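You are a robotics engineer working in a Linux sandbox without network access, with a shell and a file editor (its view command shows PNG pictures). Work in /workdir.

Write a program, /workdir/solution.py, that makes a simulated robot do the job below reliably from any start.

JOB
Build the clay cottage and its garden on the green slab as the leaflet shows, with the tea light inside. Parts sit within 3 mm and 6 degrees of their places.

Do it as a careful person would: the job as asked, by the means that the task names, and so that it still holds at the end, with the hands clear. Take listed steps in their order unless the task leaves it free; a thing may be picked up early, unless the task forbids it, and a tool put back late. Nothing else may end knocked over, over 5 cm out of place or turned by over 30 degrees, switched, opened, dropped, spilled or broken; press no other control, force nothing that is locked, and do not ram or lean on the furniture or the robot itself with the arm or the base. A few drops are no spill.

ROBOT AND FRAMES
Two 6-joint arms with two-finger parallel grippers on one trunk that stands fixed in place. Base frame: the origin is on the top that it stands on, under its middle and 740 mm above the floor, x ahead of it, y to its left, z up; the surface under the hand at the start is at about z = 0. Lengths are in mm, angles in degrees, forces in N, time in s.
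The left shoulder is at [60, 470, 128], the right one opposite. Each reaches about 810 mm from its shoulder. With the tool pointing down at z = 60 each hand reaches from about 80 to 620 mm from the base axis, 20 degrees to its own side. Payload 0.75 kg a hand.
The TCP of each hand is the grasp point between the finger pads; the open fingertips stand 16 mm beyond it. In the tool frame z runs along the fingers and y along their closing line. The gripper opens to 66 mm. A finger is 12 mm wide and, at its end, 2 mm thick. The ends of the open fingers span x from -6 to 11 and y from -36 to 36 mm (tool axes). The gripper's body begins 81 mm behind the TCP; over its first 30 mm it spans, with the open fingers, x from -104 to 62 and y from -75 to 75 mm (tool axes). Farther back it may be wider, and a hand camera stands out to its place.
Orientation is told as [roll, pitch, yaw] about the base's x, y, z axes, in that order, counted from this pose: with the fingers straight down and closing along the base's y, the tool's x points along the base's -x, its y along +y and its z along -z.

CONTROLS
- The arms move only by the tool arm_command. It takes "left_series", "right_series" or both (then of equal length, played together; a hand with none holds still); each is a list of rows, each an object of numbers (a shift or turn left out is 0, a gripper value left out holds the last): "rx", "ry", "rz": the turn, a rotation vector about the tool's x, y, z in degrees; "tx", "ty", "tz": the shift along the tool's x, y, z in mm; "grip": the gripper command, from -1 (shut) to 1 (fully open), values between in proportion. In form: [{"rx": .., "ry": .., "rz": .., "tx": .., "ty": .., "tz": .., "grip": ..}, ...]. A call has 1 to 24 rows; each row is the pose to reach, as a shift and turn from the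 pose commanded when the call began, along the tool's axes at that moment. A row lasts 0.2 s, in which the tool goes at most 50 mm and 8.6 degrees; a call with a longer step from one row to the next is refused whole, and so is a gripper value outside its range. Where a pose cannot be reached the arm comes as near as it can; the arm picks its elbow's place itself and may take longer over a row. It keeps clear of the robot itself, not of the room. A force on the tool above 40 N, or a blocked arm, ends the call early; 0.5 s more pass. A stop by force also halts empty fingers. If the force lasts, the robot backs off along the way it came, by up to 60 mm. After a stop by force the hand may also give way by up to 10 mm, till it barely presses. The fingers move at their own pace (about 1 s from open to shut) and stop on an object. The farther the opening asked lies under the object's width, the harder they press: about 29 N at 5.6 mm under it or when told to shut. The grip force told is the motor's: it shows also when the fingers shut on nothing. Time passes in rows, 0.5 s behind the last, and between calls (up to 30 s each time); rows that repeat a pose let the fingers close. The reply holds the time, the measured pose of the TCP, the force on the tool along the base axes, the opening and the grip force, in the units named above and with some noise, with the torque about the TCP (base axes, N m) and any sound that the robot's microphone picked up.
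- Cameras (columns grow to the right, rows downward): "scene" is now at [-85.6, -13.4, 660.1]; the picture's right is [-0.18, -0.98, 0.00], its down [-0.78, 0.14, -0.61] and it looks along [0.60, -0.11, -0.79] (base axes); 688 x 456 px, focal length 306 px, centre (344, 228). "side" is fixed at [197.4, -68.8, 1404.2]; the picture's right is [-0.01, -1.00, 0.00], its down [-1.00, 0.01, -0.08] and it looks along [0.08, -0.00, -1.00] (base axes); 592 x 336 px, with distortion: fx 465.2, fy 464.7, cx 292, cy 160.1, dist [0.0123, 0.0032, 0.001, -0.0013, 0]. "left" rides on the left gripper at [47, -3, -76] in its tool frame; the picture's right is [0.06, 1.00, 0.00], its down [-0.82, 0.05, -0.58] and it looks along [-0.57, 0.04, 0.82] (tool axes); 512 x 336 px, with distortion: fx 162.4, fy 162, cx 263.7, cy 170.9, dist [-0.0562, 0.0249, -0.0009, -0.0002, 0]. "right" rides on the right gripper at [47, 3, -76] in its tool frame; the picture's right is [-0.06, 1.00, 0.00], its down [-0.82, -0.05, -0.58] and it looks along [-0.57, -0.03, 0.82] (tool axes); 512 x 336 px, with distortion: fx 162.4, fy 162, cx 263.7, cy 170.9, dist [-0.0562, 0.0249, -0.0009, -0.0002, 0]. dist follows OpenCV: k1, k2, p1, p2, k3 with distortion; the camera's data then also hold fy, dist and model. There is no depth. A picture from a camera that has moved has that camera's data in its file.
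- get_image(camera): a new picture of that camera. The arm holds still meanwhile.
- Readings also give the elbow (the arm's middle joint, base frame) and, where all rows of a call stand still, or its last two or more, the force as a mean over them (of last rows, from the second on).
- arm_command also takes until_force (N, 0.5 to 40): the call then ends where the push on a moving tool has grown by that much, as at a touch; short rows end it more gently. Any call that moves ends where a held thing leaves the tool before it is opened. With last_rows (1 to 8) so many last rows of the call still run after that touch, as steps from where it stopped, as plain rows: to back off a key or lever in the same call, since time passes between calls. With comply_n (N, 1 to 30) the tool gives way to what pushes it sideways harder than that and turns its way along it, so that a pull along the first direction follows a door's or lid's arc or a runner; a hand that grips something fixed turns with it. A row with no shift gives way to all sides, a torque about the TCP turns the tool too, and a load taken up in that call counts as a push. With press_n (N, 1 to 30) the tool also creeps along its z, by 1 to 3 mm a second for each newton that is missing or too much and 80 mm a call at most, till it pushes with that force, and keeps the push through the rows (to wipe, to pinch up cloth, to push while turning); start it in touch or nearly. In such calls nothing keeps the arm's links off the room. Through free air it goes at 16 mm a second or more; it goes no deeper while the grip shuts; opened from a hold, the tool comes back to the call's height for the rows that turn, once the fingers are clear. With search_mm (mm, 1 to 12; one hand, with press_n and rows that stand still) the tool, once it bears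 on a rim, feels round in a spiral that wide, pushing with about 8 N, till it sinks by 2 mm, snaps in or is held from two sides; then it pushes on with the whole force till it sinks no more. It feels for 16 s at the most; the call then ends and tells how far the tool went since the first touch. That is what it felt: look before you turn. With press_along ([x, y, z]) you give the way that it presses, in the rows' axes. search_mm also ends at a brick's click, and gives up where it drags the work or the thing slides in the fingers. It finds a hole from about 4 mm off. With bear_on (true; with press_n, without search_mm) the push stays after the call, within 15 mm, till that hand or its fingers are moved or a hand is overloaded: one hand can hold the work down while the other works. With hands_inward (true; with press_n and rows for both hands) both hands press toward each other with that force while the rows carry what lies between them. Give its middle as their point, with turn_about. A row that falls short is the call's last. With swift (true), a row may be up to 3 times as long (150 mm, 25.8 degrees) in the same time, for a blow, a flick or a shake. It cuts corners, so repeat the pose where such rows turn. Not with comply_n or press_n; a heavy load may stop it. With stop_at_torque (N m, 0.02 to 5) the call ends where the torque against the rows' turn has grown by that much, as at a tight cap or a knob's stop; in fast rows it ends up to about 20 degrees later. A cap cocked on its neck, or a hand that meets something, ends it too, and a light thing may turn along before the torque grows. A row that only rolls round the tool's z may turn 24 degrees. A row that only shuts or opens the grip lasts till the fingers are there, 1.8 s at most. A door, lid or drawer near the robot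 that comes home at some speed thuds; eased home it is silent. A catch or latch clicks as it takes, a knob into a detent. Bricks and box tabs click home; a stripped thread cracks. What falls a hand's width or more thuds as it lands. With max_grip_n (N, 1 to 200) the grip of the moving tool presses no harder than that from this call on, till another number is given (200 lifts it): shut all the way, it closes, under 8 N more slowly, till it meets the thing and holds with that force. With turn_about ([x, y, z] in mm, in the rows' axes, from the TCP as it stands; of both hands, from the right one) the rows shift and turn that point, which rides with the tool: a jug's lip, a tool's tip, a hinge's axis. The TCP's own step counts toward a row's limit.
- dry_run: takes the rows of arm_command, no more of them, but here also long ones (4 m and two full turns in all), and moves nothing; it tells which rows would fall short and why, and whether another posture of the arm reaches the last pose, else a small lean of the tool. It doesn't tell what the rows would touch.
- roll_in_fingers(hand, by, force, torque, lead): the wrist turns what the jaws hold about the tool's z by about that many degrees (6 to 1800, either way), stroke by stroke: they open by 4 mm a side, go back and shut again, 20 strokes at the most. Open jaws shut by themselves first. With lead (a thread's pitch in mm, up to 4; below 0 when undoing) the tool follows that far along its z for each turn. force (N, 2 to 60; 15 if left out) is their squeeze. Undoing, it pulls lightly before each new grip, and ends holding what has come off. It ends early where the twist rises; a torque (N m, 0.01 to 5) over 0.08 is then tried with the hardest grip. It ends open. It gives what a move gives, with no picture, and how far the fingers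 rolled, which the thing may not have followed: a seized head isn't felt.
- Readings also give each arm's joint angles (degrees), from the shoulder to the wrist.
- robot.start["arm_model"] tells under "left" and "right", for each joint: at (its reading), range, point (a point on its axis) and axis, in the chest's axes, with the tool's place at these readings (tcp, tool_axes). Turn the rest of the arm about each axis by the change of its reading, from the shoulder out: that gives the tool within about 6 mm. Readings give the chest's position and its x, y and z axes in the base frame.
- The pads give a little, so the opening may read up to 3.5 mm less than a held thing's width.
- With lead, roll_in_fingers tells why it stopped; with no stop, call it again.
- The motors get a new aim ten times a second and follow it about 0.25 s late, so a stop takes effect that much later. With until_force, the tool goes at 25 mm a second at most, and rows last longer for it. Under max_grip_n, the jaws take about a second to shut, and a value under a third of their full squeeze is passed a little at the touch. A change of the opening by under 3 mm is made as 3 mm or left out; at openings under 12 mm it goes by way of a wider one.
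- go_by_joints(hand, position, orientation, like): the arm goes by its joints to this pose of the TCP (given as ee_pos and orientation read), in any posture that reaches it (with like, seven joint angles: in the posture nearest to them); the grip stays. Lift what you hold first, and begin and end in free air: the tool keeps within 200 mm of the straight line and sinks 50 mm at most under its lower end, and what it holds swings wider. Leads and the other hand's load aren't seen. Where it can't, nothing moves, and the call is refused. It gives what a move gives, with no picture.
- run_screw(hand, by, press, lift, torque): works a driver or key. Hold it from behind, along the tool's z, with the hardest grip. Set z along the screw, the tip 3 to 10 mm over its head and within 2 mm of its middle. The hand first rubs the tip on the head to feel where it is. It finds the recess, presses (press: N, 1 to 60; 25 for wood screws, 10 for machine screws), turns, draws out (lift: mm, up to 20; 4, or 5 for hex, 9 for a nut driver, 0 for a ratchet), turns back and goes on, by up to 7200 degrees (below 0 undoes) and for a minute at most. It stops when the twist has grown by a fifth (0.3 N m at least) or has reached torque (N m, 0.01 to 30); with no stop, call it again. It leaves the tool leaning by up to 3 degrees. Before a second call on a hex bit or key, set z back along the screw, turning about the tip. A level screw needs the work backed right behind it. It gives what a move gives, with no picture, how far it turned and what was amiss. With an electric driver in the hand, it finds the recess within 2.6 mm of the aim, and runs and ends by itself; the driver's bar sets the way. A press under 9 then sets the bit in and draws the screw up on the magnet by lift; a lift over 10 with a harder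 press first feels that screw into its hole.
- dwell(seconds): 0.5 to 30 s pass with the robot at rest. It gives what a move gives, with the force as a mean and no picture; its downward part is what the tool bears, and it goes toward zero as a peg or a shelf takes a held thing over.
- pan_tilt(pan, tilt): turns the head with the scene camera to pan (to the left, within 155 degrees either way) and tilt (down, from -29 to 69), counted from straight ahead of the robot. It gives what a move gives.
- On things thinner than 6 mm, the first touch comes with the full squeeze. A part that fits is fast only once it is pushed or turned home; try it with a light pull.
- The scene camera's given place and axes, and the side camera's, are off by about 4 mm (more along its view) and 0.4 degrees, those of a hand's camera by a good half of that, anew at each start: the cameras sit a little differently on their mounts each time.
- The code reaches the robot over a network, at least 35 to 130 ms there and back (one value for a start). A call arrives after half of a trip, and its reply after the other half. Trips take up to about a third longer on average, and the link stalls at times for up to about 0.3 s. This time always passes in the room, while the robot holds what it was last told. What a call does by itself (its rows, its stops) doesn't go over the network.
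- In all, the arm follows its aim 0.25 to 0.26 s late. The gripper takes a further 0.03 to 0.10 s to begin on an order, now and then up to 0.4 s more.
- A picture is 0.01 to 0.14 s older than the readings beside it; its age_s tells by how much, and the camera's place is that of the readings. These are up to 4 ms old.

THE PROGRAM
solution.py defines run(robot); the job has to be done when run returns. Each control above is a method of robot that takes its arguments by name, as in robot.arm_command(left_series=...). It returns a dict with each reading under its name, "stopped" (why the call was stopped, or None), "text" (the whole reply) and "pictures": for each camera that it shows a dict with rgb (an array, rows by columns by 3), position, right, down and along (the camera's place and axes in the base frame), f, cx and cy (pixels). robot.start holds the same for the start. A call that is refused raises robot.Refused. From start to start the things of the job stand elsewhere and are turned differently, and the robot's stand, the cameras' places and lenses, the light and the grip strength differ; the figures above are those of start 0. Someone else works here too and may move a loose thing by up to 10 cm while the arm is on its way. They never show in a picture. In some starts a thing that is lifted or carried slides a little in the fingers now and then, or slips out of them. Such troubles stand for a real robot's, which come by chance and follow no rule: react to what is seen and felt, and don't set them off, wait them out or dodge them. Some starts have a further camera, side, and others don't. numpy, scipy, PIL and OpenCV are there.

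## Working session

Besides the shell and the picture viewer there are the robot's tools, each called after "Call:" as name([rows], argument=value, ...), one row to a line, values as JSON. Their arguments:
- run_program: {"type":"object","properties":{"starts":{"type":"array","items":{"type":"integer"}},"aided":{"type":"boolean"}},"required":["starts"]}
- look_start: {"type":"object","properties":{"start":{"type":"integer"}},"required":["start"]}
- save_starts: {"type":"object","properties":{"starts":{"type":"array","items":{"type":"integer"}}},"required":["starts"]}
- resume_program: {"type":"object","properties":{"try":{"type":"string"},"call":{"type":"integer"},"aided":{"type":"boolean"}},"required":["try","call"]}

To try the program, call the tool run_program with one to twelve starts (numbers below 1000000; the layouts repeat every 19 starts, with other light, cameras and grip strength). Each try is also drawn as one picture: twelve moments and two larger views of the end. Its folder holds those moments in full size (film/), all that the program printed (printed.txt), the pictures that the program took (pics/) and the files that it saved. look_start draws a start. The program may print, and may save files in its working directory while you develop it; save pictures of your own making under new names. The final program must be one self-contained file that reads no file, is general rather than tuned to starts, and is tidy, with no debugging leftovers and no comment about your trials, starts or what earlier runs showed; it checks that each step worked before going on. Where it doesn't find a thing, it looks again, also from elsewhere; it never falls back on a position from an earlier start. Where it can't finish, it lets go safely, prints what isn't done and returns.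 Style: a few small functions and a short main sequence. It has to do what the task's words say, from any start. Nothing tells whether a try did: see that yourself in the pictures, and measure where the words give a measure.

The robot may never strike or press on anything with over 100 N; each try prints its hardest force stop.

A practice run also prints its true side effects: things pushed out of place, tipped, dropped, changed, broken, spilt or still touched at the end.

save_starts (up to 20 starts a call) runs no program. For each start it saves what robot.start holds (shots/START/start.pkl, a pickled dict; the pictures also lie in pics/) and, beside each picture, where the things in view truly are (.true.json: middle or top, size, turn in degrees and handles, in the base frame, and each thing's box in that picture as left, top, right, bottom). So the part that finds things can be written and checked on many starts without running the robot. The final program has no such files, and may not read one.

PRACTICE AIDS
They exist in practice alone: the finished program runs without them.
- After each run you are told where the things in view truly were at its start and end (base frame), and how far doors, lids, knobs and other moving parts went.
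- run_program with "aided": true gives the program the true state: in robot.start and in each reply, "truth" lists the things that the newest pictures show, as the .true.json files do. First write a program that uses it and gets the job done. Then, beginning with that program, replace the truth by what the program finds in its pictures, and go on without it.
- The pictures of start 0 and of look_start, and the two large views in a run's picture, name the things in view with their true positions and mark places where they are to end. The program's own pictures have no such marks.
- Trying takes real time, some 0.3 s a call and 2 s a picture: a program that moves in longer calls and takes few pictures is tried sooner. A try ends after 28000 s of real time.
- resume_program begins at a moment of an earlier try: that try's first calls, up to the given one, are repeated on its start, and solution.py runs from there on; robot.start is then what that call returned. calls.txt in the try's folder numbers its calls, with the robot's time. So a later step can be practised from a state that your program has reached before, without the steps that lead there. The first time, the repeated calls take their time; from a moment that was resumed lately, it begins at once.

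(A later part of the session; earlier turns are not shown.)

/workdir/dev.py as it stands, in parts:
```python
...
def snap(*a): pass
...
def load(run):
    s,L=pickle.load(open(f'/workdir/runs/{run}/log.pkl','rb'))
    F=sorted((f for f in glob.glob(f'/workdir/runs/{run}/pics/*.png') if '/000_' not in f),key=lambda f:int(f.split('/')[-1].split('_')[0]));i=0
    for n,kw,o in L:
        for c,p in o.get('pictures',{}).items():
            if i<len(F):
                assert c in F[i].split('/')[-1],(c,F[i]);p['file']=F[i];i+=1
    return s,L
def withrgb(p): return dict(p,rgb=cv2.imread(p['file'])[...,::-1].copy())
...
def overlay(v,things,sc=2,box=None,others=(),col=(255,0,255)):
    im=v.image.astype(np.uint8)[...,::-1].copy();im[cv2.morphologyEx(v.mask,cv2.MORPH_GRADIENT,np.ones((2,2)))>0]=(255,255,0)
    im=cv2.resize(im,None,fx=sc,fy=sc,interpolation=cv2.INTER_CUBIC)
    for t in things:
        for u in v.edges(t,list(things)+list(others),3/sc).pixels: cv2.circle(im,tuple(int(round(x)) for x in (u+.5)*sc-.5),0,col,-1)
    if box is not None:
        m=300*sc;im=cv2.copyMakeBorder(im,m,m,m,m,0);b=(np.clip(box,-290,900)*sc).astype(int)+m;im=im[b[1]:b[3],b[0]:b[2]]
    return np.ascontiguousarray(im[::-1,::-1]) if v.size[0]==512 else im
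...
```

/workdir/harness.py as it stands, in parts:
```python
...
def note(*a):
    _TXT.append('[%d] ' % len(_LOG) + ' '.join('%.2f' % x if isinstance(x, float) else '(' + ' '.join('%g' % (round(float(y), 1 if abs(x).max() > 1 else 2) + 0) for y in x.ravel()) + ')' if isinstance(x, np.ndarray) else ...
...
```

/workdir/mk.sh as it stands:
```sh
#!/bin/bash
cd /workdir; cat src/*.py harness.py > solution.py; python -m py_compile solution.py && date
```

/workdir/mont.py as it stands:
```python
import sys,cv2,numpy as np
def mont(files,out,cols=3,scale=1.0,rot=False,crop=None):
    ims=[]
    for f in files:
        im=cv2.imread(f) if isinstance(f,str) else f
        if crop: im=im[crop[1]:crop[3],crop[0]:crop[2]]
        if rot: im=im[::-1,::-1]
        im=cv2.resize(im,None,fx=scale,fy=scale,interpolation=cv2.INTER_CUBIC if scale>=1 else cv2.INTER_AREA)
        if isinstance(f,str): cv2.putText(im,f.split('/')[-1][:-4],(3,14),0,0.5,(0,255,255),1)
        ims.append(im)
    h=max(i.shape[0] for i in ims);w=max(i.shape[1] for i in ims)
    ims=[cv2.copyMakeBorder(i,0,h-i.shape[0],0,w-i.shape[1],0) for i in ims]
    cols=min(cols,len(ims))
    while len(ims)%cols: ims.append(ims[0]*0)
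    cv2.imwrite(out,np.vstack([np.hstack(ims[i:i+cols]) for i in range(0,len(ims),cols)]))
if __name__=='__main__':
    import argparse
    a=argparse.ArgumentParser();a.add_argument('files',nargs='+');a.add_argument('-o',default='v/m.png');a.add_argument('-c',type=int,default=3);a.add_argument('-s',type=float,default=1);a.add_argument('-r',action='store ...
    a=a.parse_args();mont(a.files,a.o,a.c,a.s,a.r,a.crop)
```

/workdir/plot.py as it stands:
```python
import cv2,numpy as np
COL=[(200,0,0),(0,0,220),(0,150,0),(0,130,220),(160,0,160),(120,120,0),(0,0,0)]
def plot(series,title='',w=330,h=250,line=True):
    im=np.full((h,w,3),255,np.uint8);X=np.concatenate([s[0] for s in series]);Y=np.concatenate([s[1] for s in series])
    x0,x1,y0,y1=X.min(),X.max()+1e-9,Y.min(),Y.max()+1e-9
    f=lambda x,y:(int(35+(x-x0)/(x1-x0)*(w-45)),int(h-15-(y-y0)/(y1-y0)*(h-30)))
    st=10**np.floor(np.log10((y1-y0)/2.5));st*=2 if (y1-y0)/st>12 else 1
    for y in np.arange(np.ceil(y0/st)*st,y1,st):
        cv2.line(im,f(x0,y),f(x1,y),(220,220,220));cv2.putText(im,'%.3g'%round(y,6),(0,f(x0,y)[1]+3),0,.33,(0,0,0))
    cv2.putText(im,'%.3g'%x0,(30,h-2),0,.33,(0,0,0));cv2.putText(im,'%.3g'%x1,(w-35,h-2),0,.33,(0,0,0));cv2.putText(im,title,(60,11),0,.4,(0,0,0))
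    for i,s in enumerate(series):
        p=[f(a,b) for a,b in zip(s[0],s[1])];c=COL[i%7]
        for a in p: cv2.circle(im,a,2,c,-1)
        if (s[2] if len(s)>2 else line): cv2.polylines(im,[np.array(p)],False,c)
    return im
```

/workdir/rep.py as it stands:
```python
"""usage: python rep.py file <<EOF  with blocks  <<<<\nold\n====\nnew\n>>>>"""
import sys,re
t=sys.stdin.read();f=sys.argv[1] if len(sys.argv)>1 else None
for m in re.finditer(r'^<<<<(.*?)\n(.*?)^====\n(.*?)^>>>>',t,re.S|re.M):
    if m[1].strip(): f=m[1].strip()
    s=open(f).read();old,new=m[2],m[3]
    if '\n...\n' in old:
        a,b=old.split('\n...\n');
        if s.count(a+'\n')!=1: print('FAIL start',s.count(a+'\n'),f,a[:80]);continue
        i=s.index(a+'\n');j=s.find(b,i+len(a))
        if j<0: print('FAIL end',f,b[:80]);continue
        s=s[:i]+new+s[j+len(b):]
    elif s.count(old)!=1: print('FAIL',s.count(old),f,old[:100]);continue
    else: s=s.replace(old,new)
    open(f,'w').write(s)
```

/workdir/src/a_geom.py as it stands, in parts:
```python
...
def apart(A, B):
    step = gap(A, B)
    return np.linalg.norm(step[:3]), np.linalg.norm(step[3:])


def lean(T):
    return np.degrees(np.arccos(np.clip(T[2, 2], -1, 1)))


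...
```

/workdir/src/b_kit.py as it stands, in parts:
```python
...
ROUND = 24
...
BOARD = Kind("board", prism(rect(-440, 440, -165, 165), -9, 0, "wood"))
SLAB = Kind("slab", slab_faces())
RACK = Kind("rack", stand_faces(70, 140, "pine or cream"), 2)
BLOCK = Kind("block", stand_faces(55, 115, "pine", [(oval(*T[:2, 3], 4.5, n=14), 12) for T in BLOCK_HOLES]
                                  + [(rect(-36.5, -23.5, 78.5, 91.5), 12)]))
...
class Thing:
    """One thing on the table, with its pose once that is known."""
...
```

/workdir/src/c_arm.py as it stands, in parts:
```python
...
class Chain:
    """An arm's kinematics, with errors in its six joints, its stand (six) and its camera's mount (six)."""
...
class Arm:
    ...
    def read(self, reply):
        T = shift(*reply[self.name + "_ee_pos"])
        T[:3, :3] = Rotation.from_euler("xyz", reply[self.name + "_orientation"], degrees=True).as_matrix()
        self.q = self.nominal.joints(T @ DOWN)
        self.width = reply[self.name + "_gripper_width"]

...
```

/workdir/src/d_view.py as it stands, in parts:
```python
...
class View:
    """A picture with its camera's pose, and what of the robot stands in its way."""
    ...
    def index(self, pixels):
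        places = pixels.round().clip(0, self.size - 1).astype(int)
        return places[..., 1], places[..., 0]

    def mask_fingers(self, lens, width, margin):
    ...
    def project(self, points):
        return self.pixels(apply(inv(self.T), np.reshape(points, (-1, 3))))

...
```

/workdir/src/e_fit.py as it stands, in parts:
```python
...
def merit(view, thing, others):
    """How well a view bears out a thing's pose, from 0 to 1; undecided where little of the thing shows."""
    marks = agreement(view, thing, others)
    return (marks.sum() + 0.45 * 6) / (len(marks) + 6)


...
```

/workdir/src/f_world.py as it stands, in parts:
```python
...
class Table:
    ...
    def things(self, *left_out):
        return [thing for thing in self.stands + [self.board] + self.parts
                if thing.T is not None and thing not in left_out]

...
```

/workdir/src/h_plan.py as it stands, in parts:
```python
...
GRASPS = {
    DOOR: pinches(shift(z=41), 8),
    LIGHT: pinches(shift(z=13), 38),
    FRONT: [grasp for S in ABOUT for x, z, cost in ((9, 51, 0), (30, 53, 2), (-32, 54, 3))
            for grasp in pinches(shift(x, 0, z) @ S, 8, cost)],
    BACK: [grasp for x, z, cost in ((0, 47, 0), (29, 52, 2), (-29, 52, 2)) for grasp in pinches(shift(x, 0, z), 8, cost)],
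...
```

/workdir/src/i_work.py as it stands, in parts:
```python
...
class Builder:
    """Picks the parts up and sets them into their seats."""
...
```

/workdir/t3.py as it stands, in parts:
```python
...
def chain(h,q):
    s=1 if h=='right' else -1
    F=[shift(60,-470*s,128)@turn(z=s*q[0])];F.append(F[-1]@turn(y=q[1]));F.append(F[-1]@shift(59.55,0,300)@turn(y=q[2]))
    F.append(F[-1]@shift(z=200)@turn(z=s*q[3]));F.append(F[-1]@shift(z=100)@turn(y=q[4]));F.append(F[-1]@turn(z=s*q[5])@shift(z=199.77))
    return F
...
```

Call:
run_program(starts=[1,6], aided=true)

```text
start 1: the program ran to its end; ended at 310 s after 137 calls; force stops 0; side effects: hut light is still touched; picture: runs/012_start1/film.png
truly, at the start (base frame, mm): green clay garden slab middle [361.0, 0.0, 19.0], turned -90.0 degrees; battery tea light middle [111.0, -113.0, 17.0], turned 173.0 degrees; cottage back wall middle [476.0, 230.0, 46.0], turned -90.0 degrees; cottage doorway wall middle [421.0, 230.0, 46.0], turned -90.0 degrees; blue clay door middle [256.0, 230.0, 42.0], turned -90.0 degrees; cottage gable wall middle [366.0, 230.0, 57.0], turned -90.0 degrees; cottage gable wall middle [311.0, 230.0, 57.0], turned -90.0 degrees; red clay roof middle [456.0, -210.0, 41.0], turned -90.0 degrees; square clay chimney middle [498.0, -341.0, 25.0], turned 131.0 degrees; clay tree trunk middle [446.0, -385.0, 44.0], turned -90.0 degrees; clay tree crown middle [341.0, -200.0, 30.0], turned -90.0 degrees; white clay fence middle [381.0, -355.0, 36.0], turned -90.0 degrees; red clay toadstool middle [231.0, -189.0, 27.0], turned 133.0 degrees; red clay toadstool middle [183.0, -382.0, 18.0], turned 33.0 degrees; red clay toadstool middle [194.0, -287.0, 18.0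], turned 105.0 degrees; cottage ware board middle [371.0, 0.0, 5.0], turned -90.0 degrees
truly, at the end (base frame, mm): green clay garden slab middle [361.0, 0.0, 19.0], turned -90.0 degrees; battery tea light middle [379.0, 29.0, 63.0], turned -154.0 degrees; cottage back wall middle [476.0, 230.0, 46.0], turned -90.0 degrees; cottage doorway wall middle [421.0, 230.0, 46.0], turned -90.0 degrees; blue clay door middle [256.0, 230.0, 42.0], turned -90.0 degrees; cottage gable wall middle [366.0, 230.0, 57.0], turned -90.0 degrees; cottage gable wall middle [311.0, 230.0, 57.0], turned -90.0 degrees; red clay roof middle [456.0, -210.0, 41.0], turned -90.0 degrees; square clay chimney middle [498.0, -341.0, 25.0], turned 131.0 degrees; clay tree trunk middle [446.0, -385.0, 44.0], turned -90.0 degrees; clay tree crown middle [341.0, -200.0, 30.0], turned -90.0 degrees; white clay fence middle [381.0, -355.0, 36.0], turned -90.0 degrees; red clay toadstool middle [231.0, -189.0, 27.0], turned 133.0 degrees; red clay toadstool middle [183.0, -382.0, 18.0], turned 33.0 degrees; red clay toadstool middle [194.0, -287.0, 18.0], turned 105.0 degrees; cottage ware board middle [371.0, 0.0, 5.0], turned -90.0 degrees
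Trying again: the tea light is not to be made out in the fingers.
Trying again: the tea light is not to be made out in the fingers.
Trying again: the tea light is not to be made out in the fingers.
Traceback (most recent call last):
  File "solution.py", line 1551, in run
    try: _run(_Tap(robot))
         ~~~~^^^^^^^^^^^^^
  File "solution.py", line 1517, in run
    builder.fill(seat)
    ~~~~~~~~~~~~^^^^^^
  File "solution.py", line 1506, in fill
    raise Trouble(f"the {seat.kind.name} could not be put in its place")
<run_path>.Trouble: the tea light could not be put in its place

start 6: the program ran to its end; ended at 333 s after 145 calls; force stops 0; side effects: hut door is still touched; picture: runs/012_start6/film.png
truly, at the start (base frame, mm): green clay garden slab middle [380.0, 26.0, 19.0], turned 94.0 degrees; battery tea light middle [309.0, -139.0, 26.0], turned 74.0 degrees; cottage back wall middle [476.0, 230.0, 46.0], turned -90.0 degrees; cottage doorway wall middle [421.0, 230.0, 46.0], turned -90.0 degrees; blue clay door middle [256.0, 230.0, 42.0], turned -90.0 degrees; cottage gable wall middle [366.0, 230.0, 57.0], turned -90.0 degrees; cottage gable wall middle [311.0, 230.0, 57.0], turned -90.0 degrees; red clay roof middle [456.0, -210.0, 41.0], turned -90.0 degrees; square clay chimney middle [429.0, -452.0, 16.0], turned 76.0 degrees; clay tree trunk middle [446.0, -385.0, 44.0], turned -90.0 degrees; clay tree crown middle [341.0, -200.0, 30.0], turned -90.0 degrees; white clay fence middle [381.0, -355.0, 36.0], turned -90.0 degrees; red clay toadstool middle [177.0, -119.0, 18.0], turned 1.0 degrees; red clay toadstool middle [192.0, -400.0, 18.0], turned 78.0 degrees; red clay toadstool middle [174.0, -178.0, 18.0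], turned -164.0 degrees; slab rack middle [371.0, 230.0, 18.0], turned -90.0 degrees
truly, at the end (base frame, mm): green clay garden slab middle [380.0, 26.0, 19.0], turned 94.0 degrees; battery tea light middle [309.0, -139.0, 26.0], turned 74.0 degrees; cottage back wall middle [476.0, 230.0, 46.0], turned -90.0 degrees; cottage doorway wall middle [421.0, 230.0, 46.0], turned -90.0 degrees; blue clay door middle [398.0, -16.0, 71.0], turned -86.0 degrees; cottage gable wall middle [366.0, 230.0, 57.0], turned -90.0 degrees; cottage gable wall middle [311.0, 230.0, 57.0], turned -90.0 degrees; red clay roof middle [456.0, -210.0, 41.0], turned -90.0 degrees; square clay chimney middle [429.0, -452.0, 16.0], turned 76.0 degrees; clay tree trunk middle [446.0, -385.0, 44.0], turned -90.0 degrees; clay tree crown middle [341.0, -200.0, 30.0], turned -90.0 degrees; white clay fence middle [381.0, -355.0, 36.0], turned -90.0 degrees; red clay toadstool middle [177.0, -119.0, 18.0], turned 1.0 degrees; red clay toadstool middle [192.0, -400.0, 18.0], turned 78.0 degrees; red clay toadstool middle [174.0, -178.0, 18.0], turned -164.0 degrees; cottage ware board middle [371.0, 0.0, 5.0], turned -90.0 degrees
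Trying again: the door is not to be made out in the fingers.
Trying again: the door is not to be made out in the fingers.
Trying again: the door is not to be made out in the fingers.
Traceback (most recent call last):
  File "solution.py", line 1551, in run
    try: _run(_Tap(robot))
         ~~~~^^^^^^^^^^^^^
  File "solution.py", line 1517, in run
    builder.fill(seat)
    ~~~~~~~~~~~~^^^^^^
  File "solution.py", line 1506, in fill
    raise Trouble(f"the {seat.kind.name} could not be put in its place")
<run_path>.Trouble: the door could not be put in its place
```

```bash
cd /workdir && cat >> dev.py <<'E'
KINDS={k.name:k for k in (SLAB,RACK,BLOCK,BOARD,*GRASPS)}
@functools.cache
def _loaded(run): return load(run)+(pickle.load(open(f'/workdir/runs/{run}/snap.pkl','rb')),)
def restore(run,i):
    """builder, views and extra thing of a snapshot"""
    s,L,S=_loaded(run);S=S[i];B=Builder(type('R',(),dict(start=s)));W=B.table
    for t,(n,T) in zip(W.stands+[W.board]+W.parts,S['things']): t.T=T
    for a,(e,q,w,h,hold) in zip(B.arms,S['arms']): a.chain=Chain(a.chain.side,e);a.q=a.target=a.aim=q;a.width=w;a.held=None if h is None else W.parts[h];a.hold=hold
    V=[]
    for m,T,balls,q in S['views']:
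        o=L[m[0]][2];v=View(withrgb(o['pictures'][m[1]]),T,balls);v.q=q;v.cam=m[1];v.truth=o.get('truth');v.meta=m
        if m[1]!='scene': v.mask_fingers(*m[2:])
        V.append(v)
    return B,V,S['extra'] and Thing(KINDS[S['extra'][0]],S['extra'][1])
E
cat > sh.py <<'E'
"""sh.py run snap[,snap..] [half-size px] [scale] [raw]: overlays"""
from dev import *
run=sys.argv[1];h=int(sys.argv[3]) if len(sys.argv)>3 else 60;sc=int(sys.argv[4]) if len(sys.argv)>4 else 4;mode=sys.argv[5] if len(sys.argv)>5 else 'o';ims=[]
for i in sys.argv[2].split(','):
    i,_,sel=i.partition(':');B,V,x=restore(run,int(i));th=B.table.things()
    if x:
        same=[t for t in th if t.kind is x.kind]
        if same: th.remove(min(same,key=lambda t:apart(t.T,x.T)[0]))
        th.append(x)
    if sel: V=[V[int(c)] for c in sel]
    for m in mode:
        for v in V:
            c=v.project(x.middle)[0].round() if x else None
            ims.append(overlay(v,th if m=='o' else [],sc,np.r_[c-h,c+h] if h else None))
mont(ims,'v/m.png',max(1,1560//ims[0].shape[1]))
E
cat runs/012_start1/notes.txt | cut -c1-220 | head -42; sed -n '4,7p;23,32p' runs/012_start6/notes.txt| cut -c1-220;  python sh.py 012_start1 6 60 4 or; cp v/m.png v/a.png;  python sh.py 012_start6 6 60 4 or
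```

```text
[6] stand slab (362.3 2 29) 0.87
[6] stand rack (372.2 233.5 27) 0.72
[6] stand block (363.3 -355.9 27) 0.90
[29] cal left (0.83 0.87 0.82 0.86 0.91 0.87 0.89)
[39] cal (0.5 0.1 -0.2 -2.6 1.4 0.5 3.6 -0.7 0.6 0.2 0 -0.1 2.6 -3.1 -2.4 0.1 -0.2 0) (0.23 0.2 0.2 0.02 0.03 0.04) (371.6 232 27) #0
[64] cal right (0.85 0.89 0.84 0.84 0.93 0.87 0.89)
[74] cal (0 -0.2 -0.2 0.4 -0.2 0.8 1 2 -0.2 0 0.4 0 -1.3 0.6 -1.5 0.2 0.1 0) (0.18 0.19 0.13 0.03 0.04 0.02) (363.3 -353 27) #1
[76] spot back wall (477 232.5 46) 0.00 0.66
[76] spot doorway wall (422.3 232.6 46) 0.00 0.63
[76] spot gable (367.1 232.1 57.5) 0.00 0.64
[76] spot gable (311.7 231.8 57.5) 0.00 0.64
[76] spot door (256.4 231.3 42.2) 0.00 0.70
[76] spot roof (458.4 -208.3 41) 0.00 0.84
[76] spot trunk (447.7 -382.4 44) 0.00 0.73
[76] spot fence (384.7 -355 36) 0.00 0.58
[76] spot crown (338.3 -196 30) 180.00 0.75
[76] spot tea light (113.1 -112.6 17) 0.00 0.80
[76] spot chimney (498.9 -338.7 25) 0.00 0.66
[76] spot toadstool (198.5 -288 17.7) 135.00 0.67
[76] spot toadstool (236 -188.5 26.7) 135.00 0.66
[76] spot toadstool (196.9 -396.1 9.1) 71.00 0.72 #2
[77] refresh sl87 ra94 bl92 ba65 do63 ga64 ga64 do69 ro84 tr73 fe57 cr74 te79 ch65 to66 to66 to71 #3
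[77] ==== FILL tea light
[84] locate tea light (113 -112.1 17.8) 0.74 0.65 from (113.1 -112.6 17) #4
[84] route left 15 (0 0 13) seat
[89] recheck (-0.03 0.2 0.04 -0.51 0.04 -0.93) 0.72 #5
[94] at grasp (-0.16 -0.26 -0.31 -0.18 -0.07 0.08)
[95] shut 36.60 (0.1 -1.4 -0.4 -0.1 0 0.4)
[107] gauge slip (-0.6 -0.8 2.2 0.1 -1 0.2) merit 0.33 off (3.7 -0.6 26.2 -0.1 -2.1 0) corr (0.15 -0.09 0.24 -0.08 0 -0.02) doubt (0.1 0.1 0.1 0.2 0.2 1) #6
[107] TROUBLE the tea light is not to be made out in the fingers
[111] ==== FILL tea light
[111] route left 15 (0 0 13) seat
[122] gauge slip (-0.2 -0.5 1.4 0 -0.7 0.2) merit 0.26 off (4.1 -0.6 27.6 0.1 -2 0) corr (-0.16 -0.03 0.24 -0.07 0.02 -0.03) doubt (0.07 0.08 0.07 0.16 0.17 0.95) #7
[122] TROUBLE the tea light is not to be made out in the fingers
[126] ==== FILL tea light
[126] route left 15 (0 0 13) seat
[137] gauge slip (-0.3 -0.7 1.8 0.2 -0.5 0.4) merit 0.32 off (3.8 -0.2 26.8 0 -1.7 0) corr (0.07 -0.01 0.19 -0.09 0 -0.02) doubt (0.08 0.08 0.06 0.16 0.17 0.98) #8
[137] TROUBLE the tea light is not to be made out in the fingers
[137] Traceback (most recent call last):
  File "solution.py", line 1551, in run
    try: _run(_Tap(robot))
         ~~~~^^^^^^^^^^^^^
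[32] cal left (0.81 0.82 0.8 0.82 0.81 0.88 0.84)
[43] cal (-0.1 -0.2 0.1 0.5 1.2 0.5 5.1 7.5 -0.2 0 0.1 0 -2.2 -0.9 1.7 0 0 0) (0.32 0.85 0.3 0.18 0.07 0.02) (370.6 236.5 27) #0
[68] cal right (0.84 0.89 0.83 0.84 0.9 0.83 0.86)
[80] cal (-0.7 -0.1 0.2 2.5 -1.1 -1.9 -3.7 5.5 0.9 0.1 0 -0.2 -0.4 -0.2 3.6 0.1 0 0) (0.28 0.38 0.2 0.07 0.07 0.04) (360 -348.5 27) #1
[84] ==== FILL door
[91] locate door (255.7 236.9 42.6) 0.89 0.59 from (255.8 236.8 42.2) #4
[91] route left 15 (0 0 41) seat
[96] recheck (-0.22 0.07 0.12 -0.03 -0.15 0.43) 0.64 #5
[102] at grasp (0.13 0.44 -0.71 -0.11 -0.06 -0.08)
[103] shut 7.00 (0.23 0.35 -0.32 -0.18 -0.16 0.02)
[115] gauge slip (0.02 -0.35 0.35 -0.2 0.53 0.1) merit 0.35 off (-0.1 -0.5 23.1 0.1 0.9 -0.1) corr (0.17 -0.01 -0.02 -0.03 0.02 0.06) doubt (0.08 0.11 0.12 0.16 0.14 0.23) #6
[115] TROUBLE the door is not to be made out in the fingers
[119] ==== FILL door
[119] route left 15 (0 0 41) seat
```

View /workdir/v/a.png

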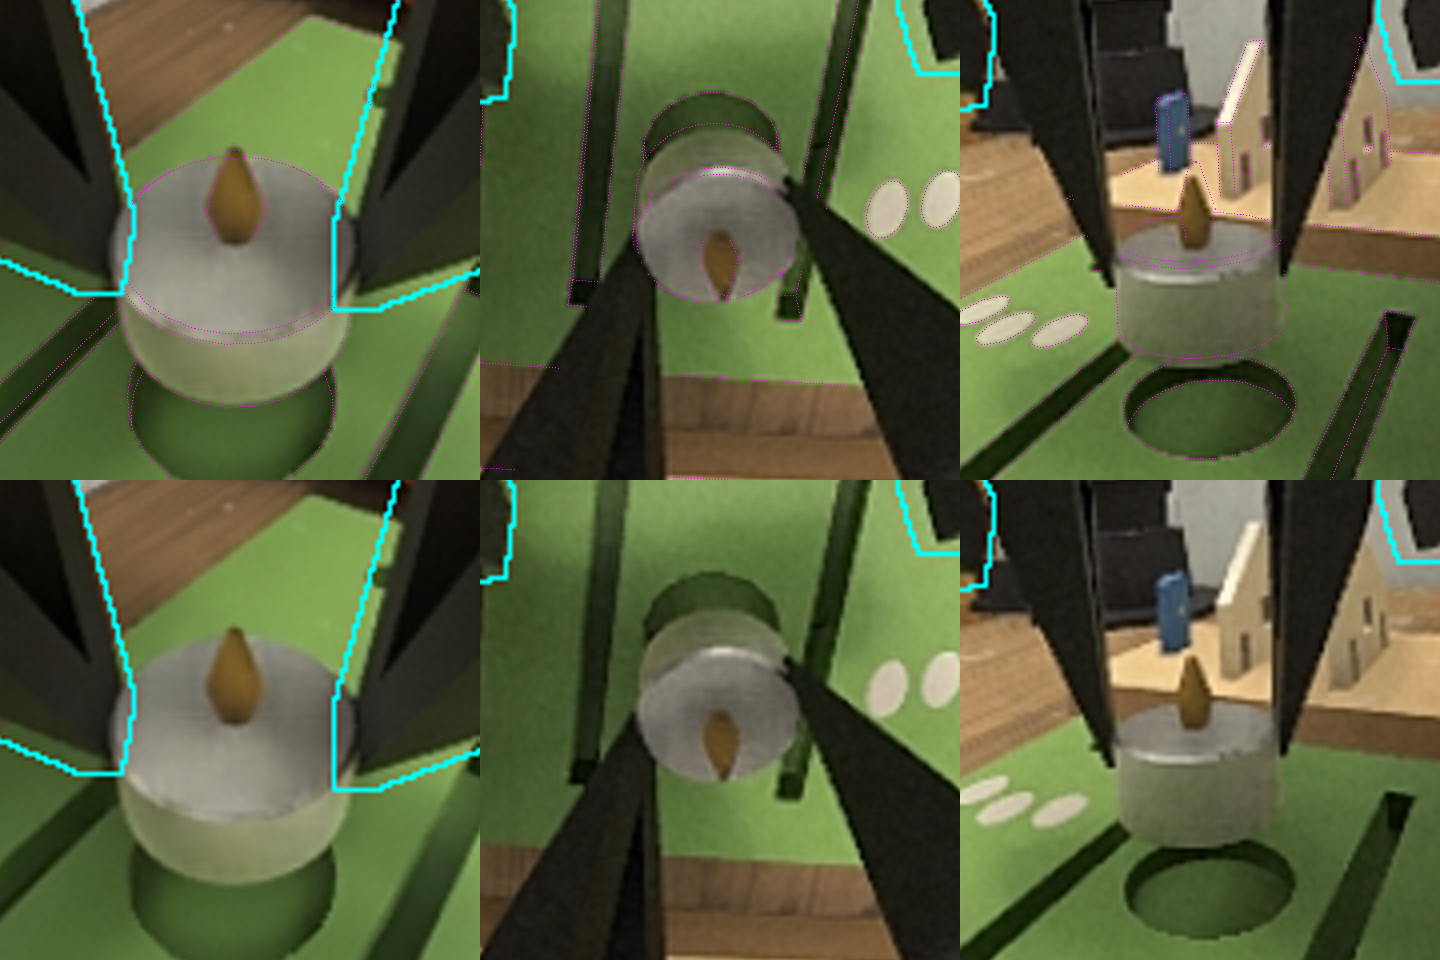

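View /workdir/v/m.png

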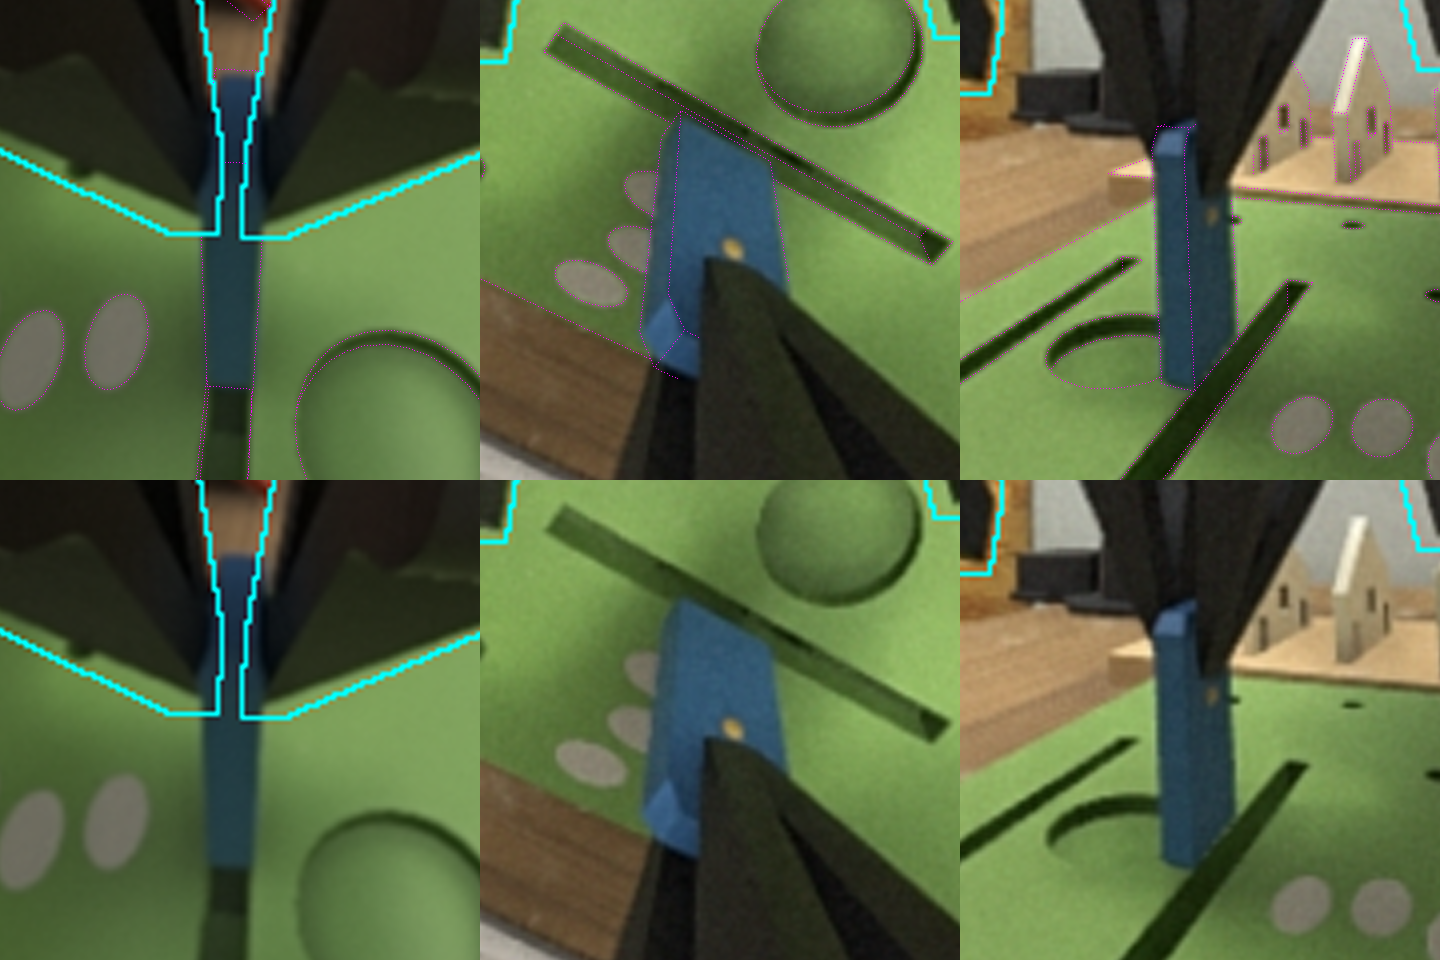

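```bash
cd /workdir && tail -n1 runs/012_start*/notes.txt; ls runs/012_start1/pics/*.png | wc -l; python rep.py <<'E'
<<<< src/g_look.py
        if best.merit < 0.4:
====
        if best.merit < 0.15:
>>>>
<<<<
        if merit(view, part, others) < 0.4:
====
        if merit(view, part, others) < 0.3:
>>>>
<<<<
        if best.merit < 0.5:
====
        if best.merit < 0.35:
>>>>
<<<<
        if best.merit < 0.7:
====
        if best.merit < 0.5 or lean(best.T) > 4:
>>>>
<<<< src/b_kit.py
             ROUND, (0, 90, 180))
====
             ROUND, (0,))
>>>>
<<<< harness.py
            try: o = getattr(s.r, n)(**kw)
====
            t0 = time.time()
            try: o = getattr(s.r, n)(**kw); _REAL[n] = _REAL.get(n, 0) + np.array([1, time.time() - t0])
>>>>
<<<<
_SNAP = []
====
_SNAP = []; _REAL = {}
>>>>
<<<<
        note('real', time.time() - t, 'cpu', time.process_time() - c)
====
        note('real', time.time() - t, 'cpu', time.process_time() - c, *[x for kv in _REAL.items() for x in kv])
>>>>
E
./mk.sh
```

```text
==> runs/012_start1/notes.txt <==
[137] real 464.56 cpu 58.60

==> runs/012_start6/notes.txt <==
[145] real 482.81 cpu 59.37
39
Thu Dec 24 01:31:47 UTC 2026
```

Call:
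run_program(starts=[1,6,5,7], aided=true)

```text
start 1: the program ran to its end; ended at 889 s after 494 calls; force stops 0; side effects: hut roof is still touched; picture: runs/013_start1/film.png
truly, at the start (base frame, mm): green clay garden slab middle [361.0, 0.0, 19.0], turned -90.0 degrees; battery tea light middle [111.0, -113.0, 17.0], turned 173.0 degrees; cottage back wall middle [476.0, 230.0, 46.0], turned -90.0 degrees; cottage doorway wall middle [421.0, 230.0, 46.0], turned -90.0 degrees; blue clay door middle [256.0, 230.0, 42.0], turned -90.0 degrees; cottage gable wall middle [366.0, 230.0, 57.0], turned -90.0 degrees; cottage gable wall middle [311.0, 230.0, 57.0], turned -90.0 degrees; red clay roof middle [456.0, -210.0, 41.0], turned -90.0 degrees; square clay chimney middle [498.0, -341.0, 25.0], turned 131.0 degrees; clay tree trunk middle [446.0, -385.0, 44.0], turned -90.0 degrees; clay tree crown middle [341.0, -200.0, 30.0], turned -90.0 degrees; white clay fence middle [381.0, -355.0, 36.0], turned -90.0 degrees; red clay toadstool middle [231.0, -189.0, 27.0], turned 133.0 degrees; red clay toadstool middle [183.0, -382.0, 18.0], turned 33.0 degrees; red clay toadstool middle [194.0, -287.0, 18.0], turned 105.0 degrees; cottage ware board middle [371.0, 0.0, 5.0], turned -90.0 degrees
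truly, at the end (base frame, mm): green clay garden slab middle [361.0, 0.0, 19.0], turned -90.0 degrees; battery tea light middle [380.0, 30.0, 40.0], turned -155.0 degrees; cottage back wall middle [411.0, 30.0, 49.0], turned -90.0 degrees; cottage doorway wall middle [347.0, 30.0, 49.0], turned -90.0 degrees; blue clay door middle [347.0, 44.0, 40.0], turned -90.0 degrees; cottage gable wall middle [380.0, -13.0, 71.0], turned 0.0 degrees; cottage gable wall middle [379.0, 73.0, 71.0], turned 0.0 degrees; red clay roof middle [376.0, 28.0, 221.0], turned -90.0 degrees; square clay chimney middle [498.0, -341.0, 25.0], turned 131.0 degrees; clay tree trunk middle [446.0, -385.0, 44.0], turned -90.0 degrees; clay tree crown middle [341.0, -200.0, 30.0], turned -90.0 degrees; white clay fence middle [381.0, -355.0, 36.0], turned -90.0 degrees; red clay toadstool middle [231.0, -189.0, 27.0], turned 133.0 degrees; red clay toadstool middle [183.0, -382.0, 18.0], turned 33.0 degrees; red clay toadstool middle [194.0, -287.0, 18.0], turned 105.0 degrees; cottage ware board middle [371.0, 0.0, 5.0], turned -90.0 degrees
Trying again: the right arm is at the end of its reach.
Trying again: no grasp brings the roof to its place.
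Trying again: no grasp brings the roof to its place.
Traceback (most recent call last):
  File "solution.py", line 1552, in run
    try: _run(_Tap(robot))
         ~~~~^^^^^^^^^^^^^
  File "solution.py", line 1517, in run
    builder.fill(seat)
    ~~~~~~~~~~~~^^^^^^
  File "solution.py", line 1506, in fill
    raise Trouble(f"the {seat.kind.name} could not be put in its place")
<run_path>.Trouble: the roof could not be put in its place

start 6: the program ran to its end; ended at 1861 s after 1092 calls; force stops 0; side effects: none; picture: runs/013_start6/film.png
truly, at the start (base frame, mm): green clay garden slab middle [380.0, 26.0, 19.0], turned 94.0 degrees; battery tea light middle [309.0, -139.0, 26.0], turned 74.0 degrees; cottage back wall middle [476.0, 230.0, 46.0], turned -90.0 degrees; cottage doorway wall middle [421.0, 230.0, 46.0], turned -90.0 degrees; blue clay door middle [256.0, 230.0, 42.0], turned -90.0 degrees; cottage gable wall middle [366.0, 230.0, 57.0], turned -90.0 degrees; cottage gable wall middle [311.0, 230.0, 57.0], turned -90.0 degrees; red clay roof middle [456.0, -210.0, 41.0], turned -90.0 degrees; square clay chimney middle [429.0, -452.0, 16.0], turned 76.0 degrees; clay tree trunk middle [446.0, -385.0, 44.0], turned -90.0 degrees; clay tree crown middle [341.0, -200.0, 30.0], turned -90.0 degrees; white clay fence middle [381.0, -355.0, 36.0], turned -90.0 degrees; red clay toadstool middle [177.0, -119.0, 18.0], turned 1.0 degrees; red clay toadstool middle [192.0, -400.0, 18.0], turned 78.0 degrees; red clay toadstool middle [174.0, -178.0, 18.0], turned -164.0 degrees; slab rack middle [371.0, 230.0, 18.0], turned -90.0 degrees
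truly, at the end (base frame, mm): green clay garden slab middle [380.0, 26.0, 19.0], turned 94.0 degrees; battery tea light middle [365.0, -6.0, 40.0], turned -146.0 degrees; cottage back wall middle [333.0, -8.0, 49.0], turned -86.0 degrees; cottage doorway wall middle [397.0, -3.0, 49.0], turned 94.0 degrees; blue clay door middle [397.0, -17.0, 40.0], turned -87.0 degrees; cottage gable wall middle [368.0, -48.0, 71.0], turned 4.0 degrees; cottage gable wall middle [362.0, 37.0, 71.0], turned 4.0 degrees; red clay roof middle [365.0, -5.0, 103.0], turned 94.0 degrees; square clay chimney middle [363.0, 22.0, 139.0], turned 94.0 degrees; clay tree trunk middle [340.0, 101.0, 46.0], turned -26.0 degrees; clay tree crown middle [340.0, 102.0, 84.0], turned -58.0 degrees; white clay fence middle [435.0, 87.0, 38.0], turned -86.0 degrees; red clay toadstool middle [393.0, 114.0, 35.0], turned 19.0 degrees; red clay toadstool middle [192.0, -400.0, 18.0], turned 78.0 degrees; red clay toadstool middle [448.0, 27.0, 35.0], turned -179.0 degrees; garden pieces block middle [359.0, -355.0, 18.0], turned -90.0 degrees
Trying again: the toadstool doesn't go in.
Trying again: the right camera gets no view of the toadstool.
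Trying again: the toadstool is not where it was seen.
Trying again: the toadstool is not where it was seen.

start 5: the program ran to its end; ended at 517 s after 270 calls; force stops 0; side effects: none; picture: runs/013_start5/film.png
truly, at the start (base frame, mm): green clay garden slab middle [311.0, -50.0, 19.0], turned -90.0 degrees; battery tea light middle [70.0, -131.0, 17.0], turned 130.0 degrees; cottage back wall middle [426.0, 180.0, 46.0], turned -90.0 degrees; cottage doorway wall middle [371.0, 180.0, 46.0], turned -90.0 degrees; blue clay door middle [206.0, 180.0, 42.0], turned -90.0 degrees; cottage gable wall middle [316.0, 180.0, 57.0], turned -90.0 degrees; cottage gable wall middle [261.0, 180.0, 57.0], turned -90.0 degrees; red clay roof middle [406.0, -260.0, 41.0], turned -90.0 degrees; square clay chimney middle [471.0, -388.0, 25.0], turned 56.0 degrees; clay tree trunk middle [396.0, -435.0, 44.0], turned -90.0 degrees; clay tree crown middle [291.0, -250.0, 30.0], turned -90.0 degrees; white clay fence middle [331.0, -405.0, 36.0], turned -90.0 degrees; red clay toadstool middle [148.0, -244.0, 18.0], turned -2.0 degrees; red clay toadstool middle [215.0, -212.0, 27.0], turned 65.0 degrees; red clay toadstool middle [147.0, -342.0, 18.0], turned -105.0 degrees; cottage ware board middle [321.0, -50.0, 5.0], turned -90.0 degrees
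truly, at the end (base frame, mm): green clay garden slab middle [311.0, -50.0, 19.0], turned -90.0 degrees; battery tea light middle [329.0, -20.0, 40.0], turned -167.0 degrees; cottage back wall middle [426.0, 180.0, 46.0], turned -90.0 degrees; cottage doorway wall middle [362.0, -20.0, 49.0], turned -90.0 degrees; blue clay door middle [297.0, -6.0, 40.0], turned -91.0 degrees; cottage gable wall middle [316.0, 180.0, 57.0], turned -90.0 degrees; cottage gable wall middle [261.0, 180.0, 57.0], turned -90.0 degrees; red clay roof middle [406.0, -260.0, 41.0], turned -90.0 degrees; square clay chimney middle [471.0, -388.0, 25.0], turned 56.0 degrees; clay tree trunk middle [396.0, -435.0, 44.0], turned -90.0 degrees; clay tree crown middle [291.0, -250.0, 30.0], turned -90.0 degrees; white clay fence middle [331.0, -405.0, 36.0], turned -90.0 degrees; red clay toadstool middle [148.0, -244.0, 18.0], turned -2.0 degrees; red clay toadstool middle [215.0, -212.0, 27.0], turned 65.0 degrees; red clay toadstool middle [147.0, -342.0, 18.0], turned -105.0 degrees; slab rack middle [321.0, 180.0, 18.0], turned -90.0 degrees
Trying again: the doorway wall is not to be seen.
Trying again: the doorway wall is not to be seen.
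Trying again: the doorway wall is not to be seen.
Trying again: the left arm finds no clear way.
Trying again: the left arm finds no clear way.
Trying again: the left arm finds no clear way.
Trying again: the left arm finds no clear way.
Trying again: the left arm finds no clear way.
Trying again: the left arm finds no clear way.
Trying again: the left arm finds no clear way.
Trying again: the left arm finds no clear way.
Trying again: the left arm finds no clear way.
Trying again: the left arm finds no clear way.
Trying again: the left arm finds no clear way.
Trying again: the left arm finds no clear way.
Trying again: the left arm finds no clear way.
Trying again: the left arm finds no clear way.
Trying again: the left arm finds no clear way.
Trying again: the left arm finds no clear way.
Trying again: the left arm finds no clear way.
Trying again: the left arm finds no clear way.
Trying again: the left arm finds no clear way.
Trying again: the left arm finds no clear way.
Trying again: the left arm finds no clear way.
Trying again: the left arm finds no clear way.
Trying again: the left arm finds no clear way.
Trying again: the left arm finds no clear way.
Trying again: the left arm finds no clear way.
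Trying again: the left arm finds no clear way.
Trying again: the left arm finds no clear way.
Trying again: the left arm finds no clear way.
Trying again: the left arm finds no clear way.
Trying again: the left arm finds no clear way.
ot))
         ~~~~^^^^^^^^^^^^^
  File "solution.py", line 1518, in run
    builder.park()
    ~~~~~~~~~~~~^^
  File "solution.py", line 1357, in park
    arm.travel(PARKED, self.table.obstacles())
    ~~~~~~~~~~^^^^^^^^^^^^^^^^^^^^^^^^^^^^^^^^
  File "solution.py", line 533, in travel
    raise Trouble(f"the {self.name} arm finds no clear way")
<run_path>.Trouble: the left arm finds no clear way

start 7: the program ran to its end; ended at 1775 s after 988 calls; force stops 0; side effects: none; picture: runs/013_start7/film.png
truly, at the start (base frame, mm): green clay garden slab middle [409.0, 14.0, 19.0], turned -101.0 degrees; battery tea light middle [230.0, 9.0, 26.0], turned 70.0 degrees; cottage back wall middle [476.0, 230.0, 46.0], turned -90.0 degrees; cottage doorway wall middle [421.0, 230.0, 46.0], turned -90.0 degrees; blue clay door middle [256.0, 230.0, 42.0], turned -90.0 degrees; cottage gable wall middle [366.0, 230.0, 57.0], turned -90.0 degrees; cottage gable wall middle [311.0, 230.0, 57.0], turned -90.0 degrees; red clay roof middle [456.0, -210.0, 41.0], turned -90.0 degrees; square clay chimney middle [530.0, -367.0, 25.0], turned 5.0 degrees; clay tree trunk middle [446.0, -385.0, 44.0], turned -90.0 degrees; clay tree crown middle [341.0, -200.0, 30.0], turned -90.0 degrees; white clay fence middle [381.0, -355.0, 36.0], turned -90.0 degrees; red clay toadstool middle [186.0, -163.0, 18.0], turned -47.0 degrees; red clay toadstool middle [164.0, -317.0, 18.0], turned 109.0 degrees; red clay toadstool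 middle [326.0, -355.0, 33.0], turned -90.0 degrees; cottage ware board middle [371.0, 0.0, 5.0], turned -90.0 degrees
truly, at the end (base frame, mm): green clay garden slab middle [409.0, 14.0, 19.0], turned -101.0 degrees; battery tea light middle [433.0, 40.0, 40.0], turned -104.0 degrees; cottage back wall middle [464.0, 33.0, 49.0], turned -101.0 degrees; cottage doorway wall middle [402.0, 46.0, 49.0], turned -101.0 degrees; blue clay door middle [404.0, 60.0, 40.0], turned -101.0 degrees; cottage gable wall middle [424.0, -3.0, 71.0], turned -11.0 degrees; cottage gable wall middle [442.0, 81.0, 71.0], turned -11.0 degrees; red clay roof middle [433.0, 40.0, 103.0], turned -101.0 degrees; square clay chimney middle [428.0, 14.0, 139.0], turned 168.0 degrees; clay tree trunk middle [429.0, -69.0, 46.0], turned 20.0 degrees; clay tree crown middle [429.0, -70.0, 84.0], turned 28.0 degrees; white clay fence middle [341.0, -31.0, 38.0], turned 79.0 degrees; red clay toadstool middle [372.0, 111.0, 35.0], turned 34.0 degrees; red clay toadstool middle [375.0, -69.0, 35.0], turned -37.0 degrees; red clay toadstool middle [344.0, 30.0, 35.0], turned -41.0 degrees; garden pieces block middle [360.0, -355.0, 18.0], turned -90.0 degrees
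Trying again: the tea light is not where it was seen.
Trying again: the crown doesn't go in.
```

```bash
cd /workdir; tail -qn1 runs/013_start*/notes.txt; ls runs/013_start7/film; cat > nv.py <<'E'
"""nv.py run [from-pattern [to-pattern]] : compact notes"""
import sys,re
L=open(f'/workdir/runs/{sys.argv[1]}/notes.txt').read().split('\n');out=[]
for l in L:
    l=re.sub(r' doubt \([^)]*\)','',l)
    if '-c' not in sys.argv: l=re.sub(r' corr \([^)]*\)','',l)
    l=re.sub(r'(\(|(?<=\d) )(-?\d+\.\d\d)(?=[ )])',lambda m:m[1]+'%g'%(round(float(m[2]),1)+0),l) if 'gauge' in l or 'shut' in l else l
    out.append(l)
a,b=(int(x) for x in sys.argv[2:4])
print('\n'.join(l for l in out if l[:1]=='[' and a<=int(l[1:l.index(']')])<=b))
E
grep -E "FILL|over gate|peck|wiggle|down|inspect|TROUBLE" runs/013_start7/notes.txt | sed -E 's/^\[[0-9]+\] (over|peck|wig|down|insp)/\1/' | tr '\n' ' ' | sed 's/\[[0-9]*\] ==== /\n&/g'
```

```text
[494] real 1419.78 cpu 87.90 arm_command (285 1046.8) go_by_joints (15 15) pan_tilt (1 1.2) get_image (145 192.6) dwell (48 66.1)
[270] real 870.84 cpu 83.80 arm_command (140 586) go_by_joints (8 8.6) pan_tilt (1 1.3) get_image (87 127.2) dwell (34 54)
[1092] real 3074.31 cpu 175.59 arm_command (640 2346.8) go_by_joints (32 29) pan_tilt (1 1.2) get_image (338 409) dwell (81 105.6)
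[988] real 2997.23 cpu 162.90 arm_command (569 2268.2) go_by_joints (32 36.6) pan_tilt (1 1.5) get_image (306 407.1) dwell (80 113.3)
00_0s.png
01_83s.png
02_148s.png
03_267s.png
04_401s.png
05_619s.png
06_739s.png
07_955s.png
08_1132s.png
09_1471s.png
10_1648s.png
11_1775s.png

[78] ==== FILL tea light [85] TROUBLE the tea light is not where it was seen 
[89] ==== FILL tea light over gate 6 (0.2 -1.6 13.9) peck (-0.2 -0.5 5.8) wiggle (0.1 -0.3 4.4) over gate 6 (0.4 0.1 10.1) peck (0.4 -0.2 3.8) wiggle (0.4 0 2.1) down (0.21 0.01 0.88) inspect 0.78 (0.4 -0.6 0.7 -0.6 -2.4 0) #15 
[156] ==== FILL door over gate 14 (0 -0.6 17.4) peck (-0.3 -0.2 9.6) over gate 4 (-1.1 -0.6 7.1) peck (0.7 -1.4 -0.8) down (0.37 -0.49 -0.85) inspect 0.61 (0.4 -0.2 -1.8 -0.5 -0.4 -0.5) #25 
[216] ==== FILL back wall over gate 10 (0.3 -0.3 11.9) peck (0.5 -0.1 8.7) wiggle (-0.3 -0.2 7.2) down (-0.2 -0.5 1.4) down (0.37 -0.37 0.67) inspect 0.57 (0.2 0.5 -1.1 0.2 0.1 -0.2) #35 
[278] ==== FILL doorway wall over gate 51 (-0.6 -0.2 54.3) peck (0 0.2 45.1) over gate 10 (-0.5 -0.3 14.5) peck (0.4 -0.1 4.5) down (0.2 -0.2 -1.1) inspect 0.73 (0.27 0.48 -0.66 0.8 0.11 0.13) #45 
[344] ==== FILL gable over gate 52 (0.1 -0.1 59.1) peck (0.6 1.2 45.1) over gate 21 (-0.6 0.2 25.5) peck (-1.3 -0.4 16.8) down (-0.8 -0.56 0.12) inspect 0.63 (-0.28 -0.78 -0.24 0.21 0 0.22) #55 
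[403] ==== FILL gable over gate 52 (-0.4 -0.9 56.1) peck (0.1 -0.4 47.9) over gate 21 (-0.2 1.3 24.7) peck (0 0.2 16.4) down (0.81 -0.82 0.05) inspect 0.70 (1 -0.4 -0.2 0.2 -0.2 -0.1) #65 
[467] ==== FILL roof over gate 40 (-0.6 -0.8 43) peck (0.4 -0.5 36.4) down (0 1.2 3.7) down (0.8 1.3 1.5) inspect 0.60 (1.6 0.4 -4 -0.2 0 -0.5) #74 
[520] ==== FILL chimney over gate 13 (-0.2 0.2 16) peck (0 0.9 12.3) wiggle (0 0.6 10.2) down (0.9 0.6 2.6) down (0.4 1.2 2.6) down (2.8 1.1 2.7) inspect 0.37 (3.1 -0.6 -0.8 -0.8 0.5 -1) #85 
[579] ==== FILL trunk over gate 14 (-0.1 0.7 17.8) peck (1.7 0.6 8.3) down (2.6 0.4 0.2) inspect 0.30 (-0.04 0.13 -0.32 -0.19 0.32 0) #93 
[628] ==== FILL crown over gate 14 (0.2 0 17.7) peck (1 -0.5 14.2) wiggle (1.8 -0.4 14.6) over gate 14 (0.3 0.4 17.4) peck (2.1 1.1 14.6) wiggle (1.1 -0.8 15) over gate 14 (0.2 0.1 18.1) peck (2.2 0.9 14.1) wiggle (1.5 0.6 14.3) over gate 14 (0.4 -1.3 18.7) peck (2.8 -0.8 14.7) wiggle (1.5 -0.2 14.4) over gate 14 (0 -0.4 17.9) peck (0.6 -0.3 14.5) wiggle (0.1 -0.5 14.8) [708] TROUBLE the crown doesn't go in 
[712] ==== FILL crown over gate 14 (0.4 -0.5 16.6) peck (0.8 0.5 14.1) wiggle (-0.4 0.4 13.9) over gate 14 (0.6 0.1 17.8) peck (0.1 0.5 10.6) down (2.4 2.2 0.8) inspect 0.57 (-1.6 -0.5 -0.8 -1 0.6 0) #115 
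[757] ==== FILL fence over gate 12 (0.2 -0.7 17.3) peck (2.2 -0.5 11.5) wiggle (0.4 0.9 8.9) down (1.7 0.8 1.4) inspect 0.69 (0.06 -0.23 -0.18 -0.32 0.61 -0.05) #124 
[822] ==== FILL toadstool over gate 12 (0.2 -0.2 14.8) peck (-0.9 -0.4 7.8) down (1.5 0 -0.8) inspect 0.74 (-0.3 -0.2 -1.3 -0.1 1.4 0) #132 
[872] ==== FILL toadstool over gate 12 (0.1 -0.2 17.5) peck (1 -0.4 11.4) wiggle (-0.4 -0.6 6.5) down (-0.5 0 1.7) inspect 0.49 (0.4 -0.2 -0.3 -0.2 -1.5 0) #141 
[931] ==== FILL toadstool over gate 12 (0 -0.5 15.8) peck (0.4 -1 11.7) wiggle (0.4 -0.2 10.1) down (0.7 0.1 2.2) down (1.5 0.1 -1.1) inspect 0.63 (0.4 -0.2 -1.4 -0.2 1.5 0) #151 
```

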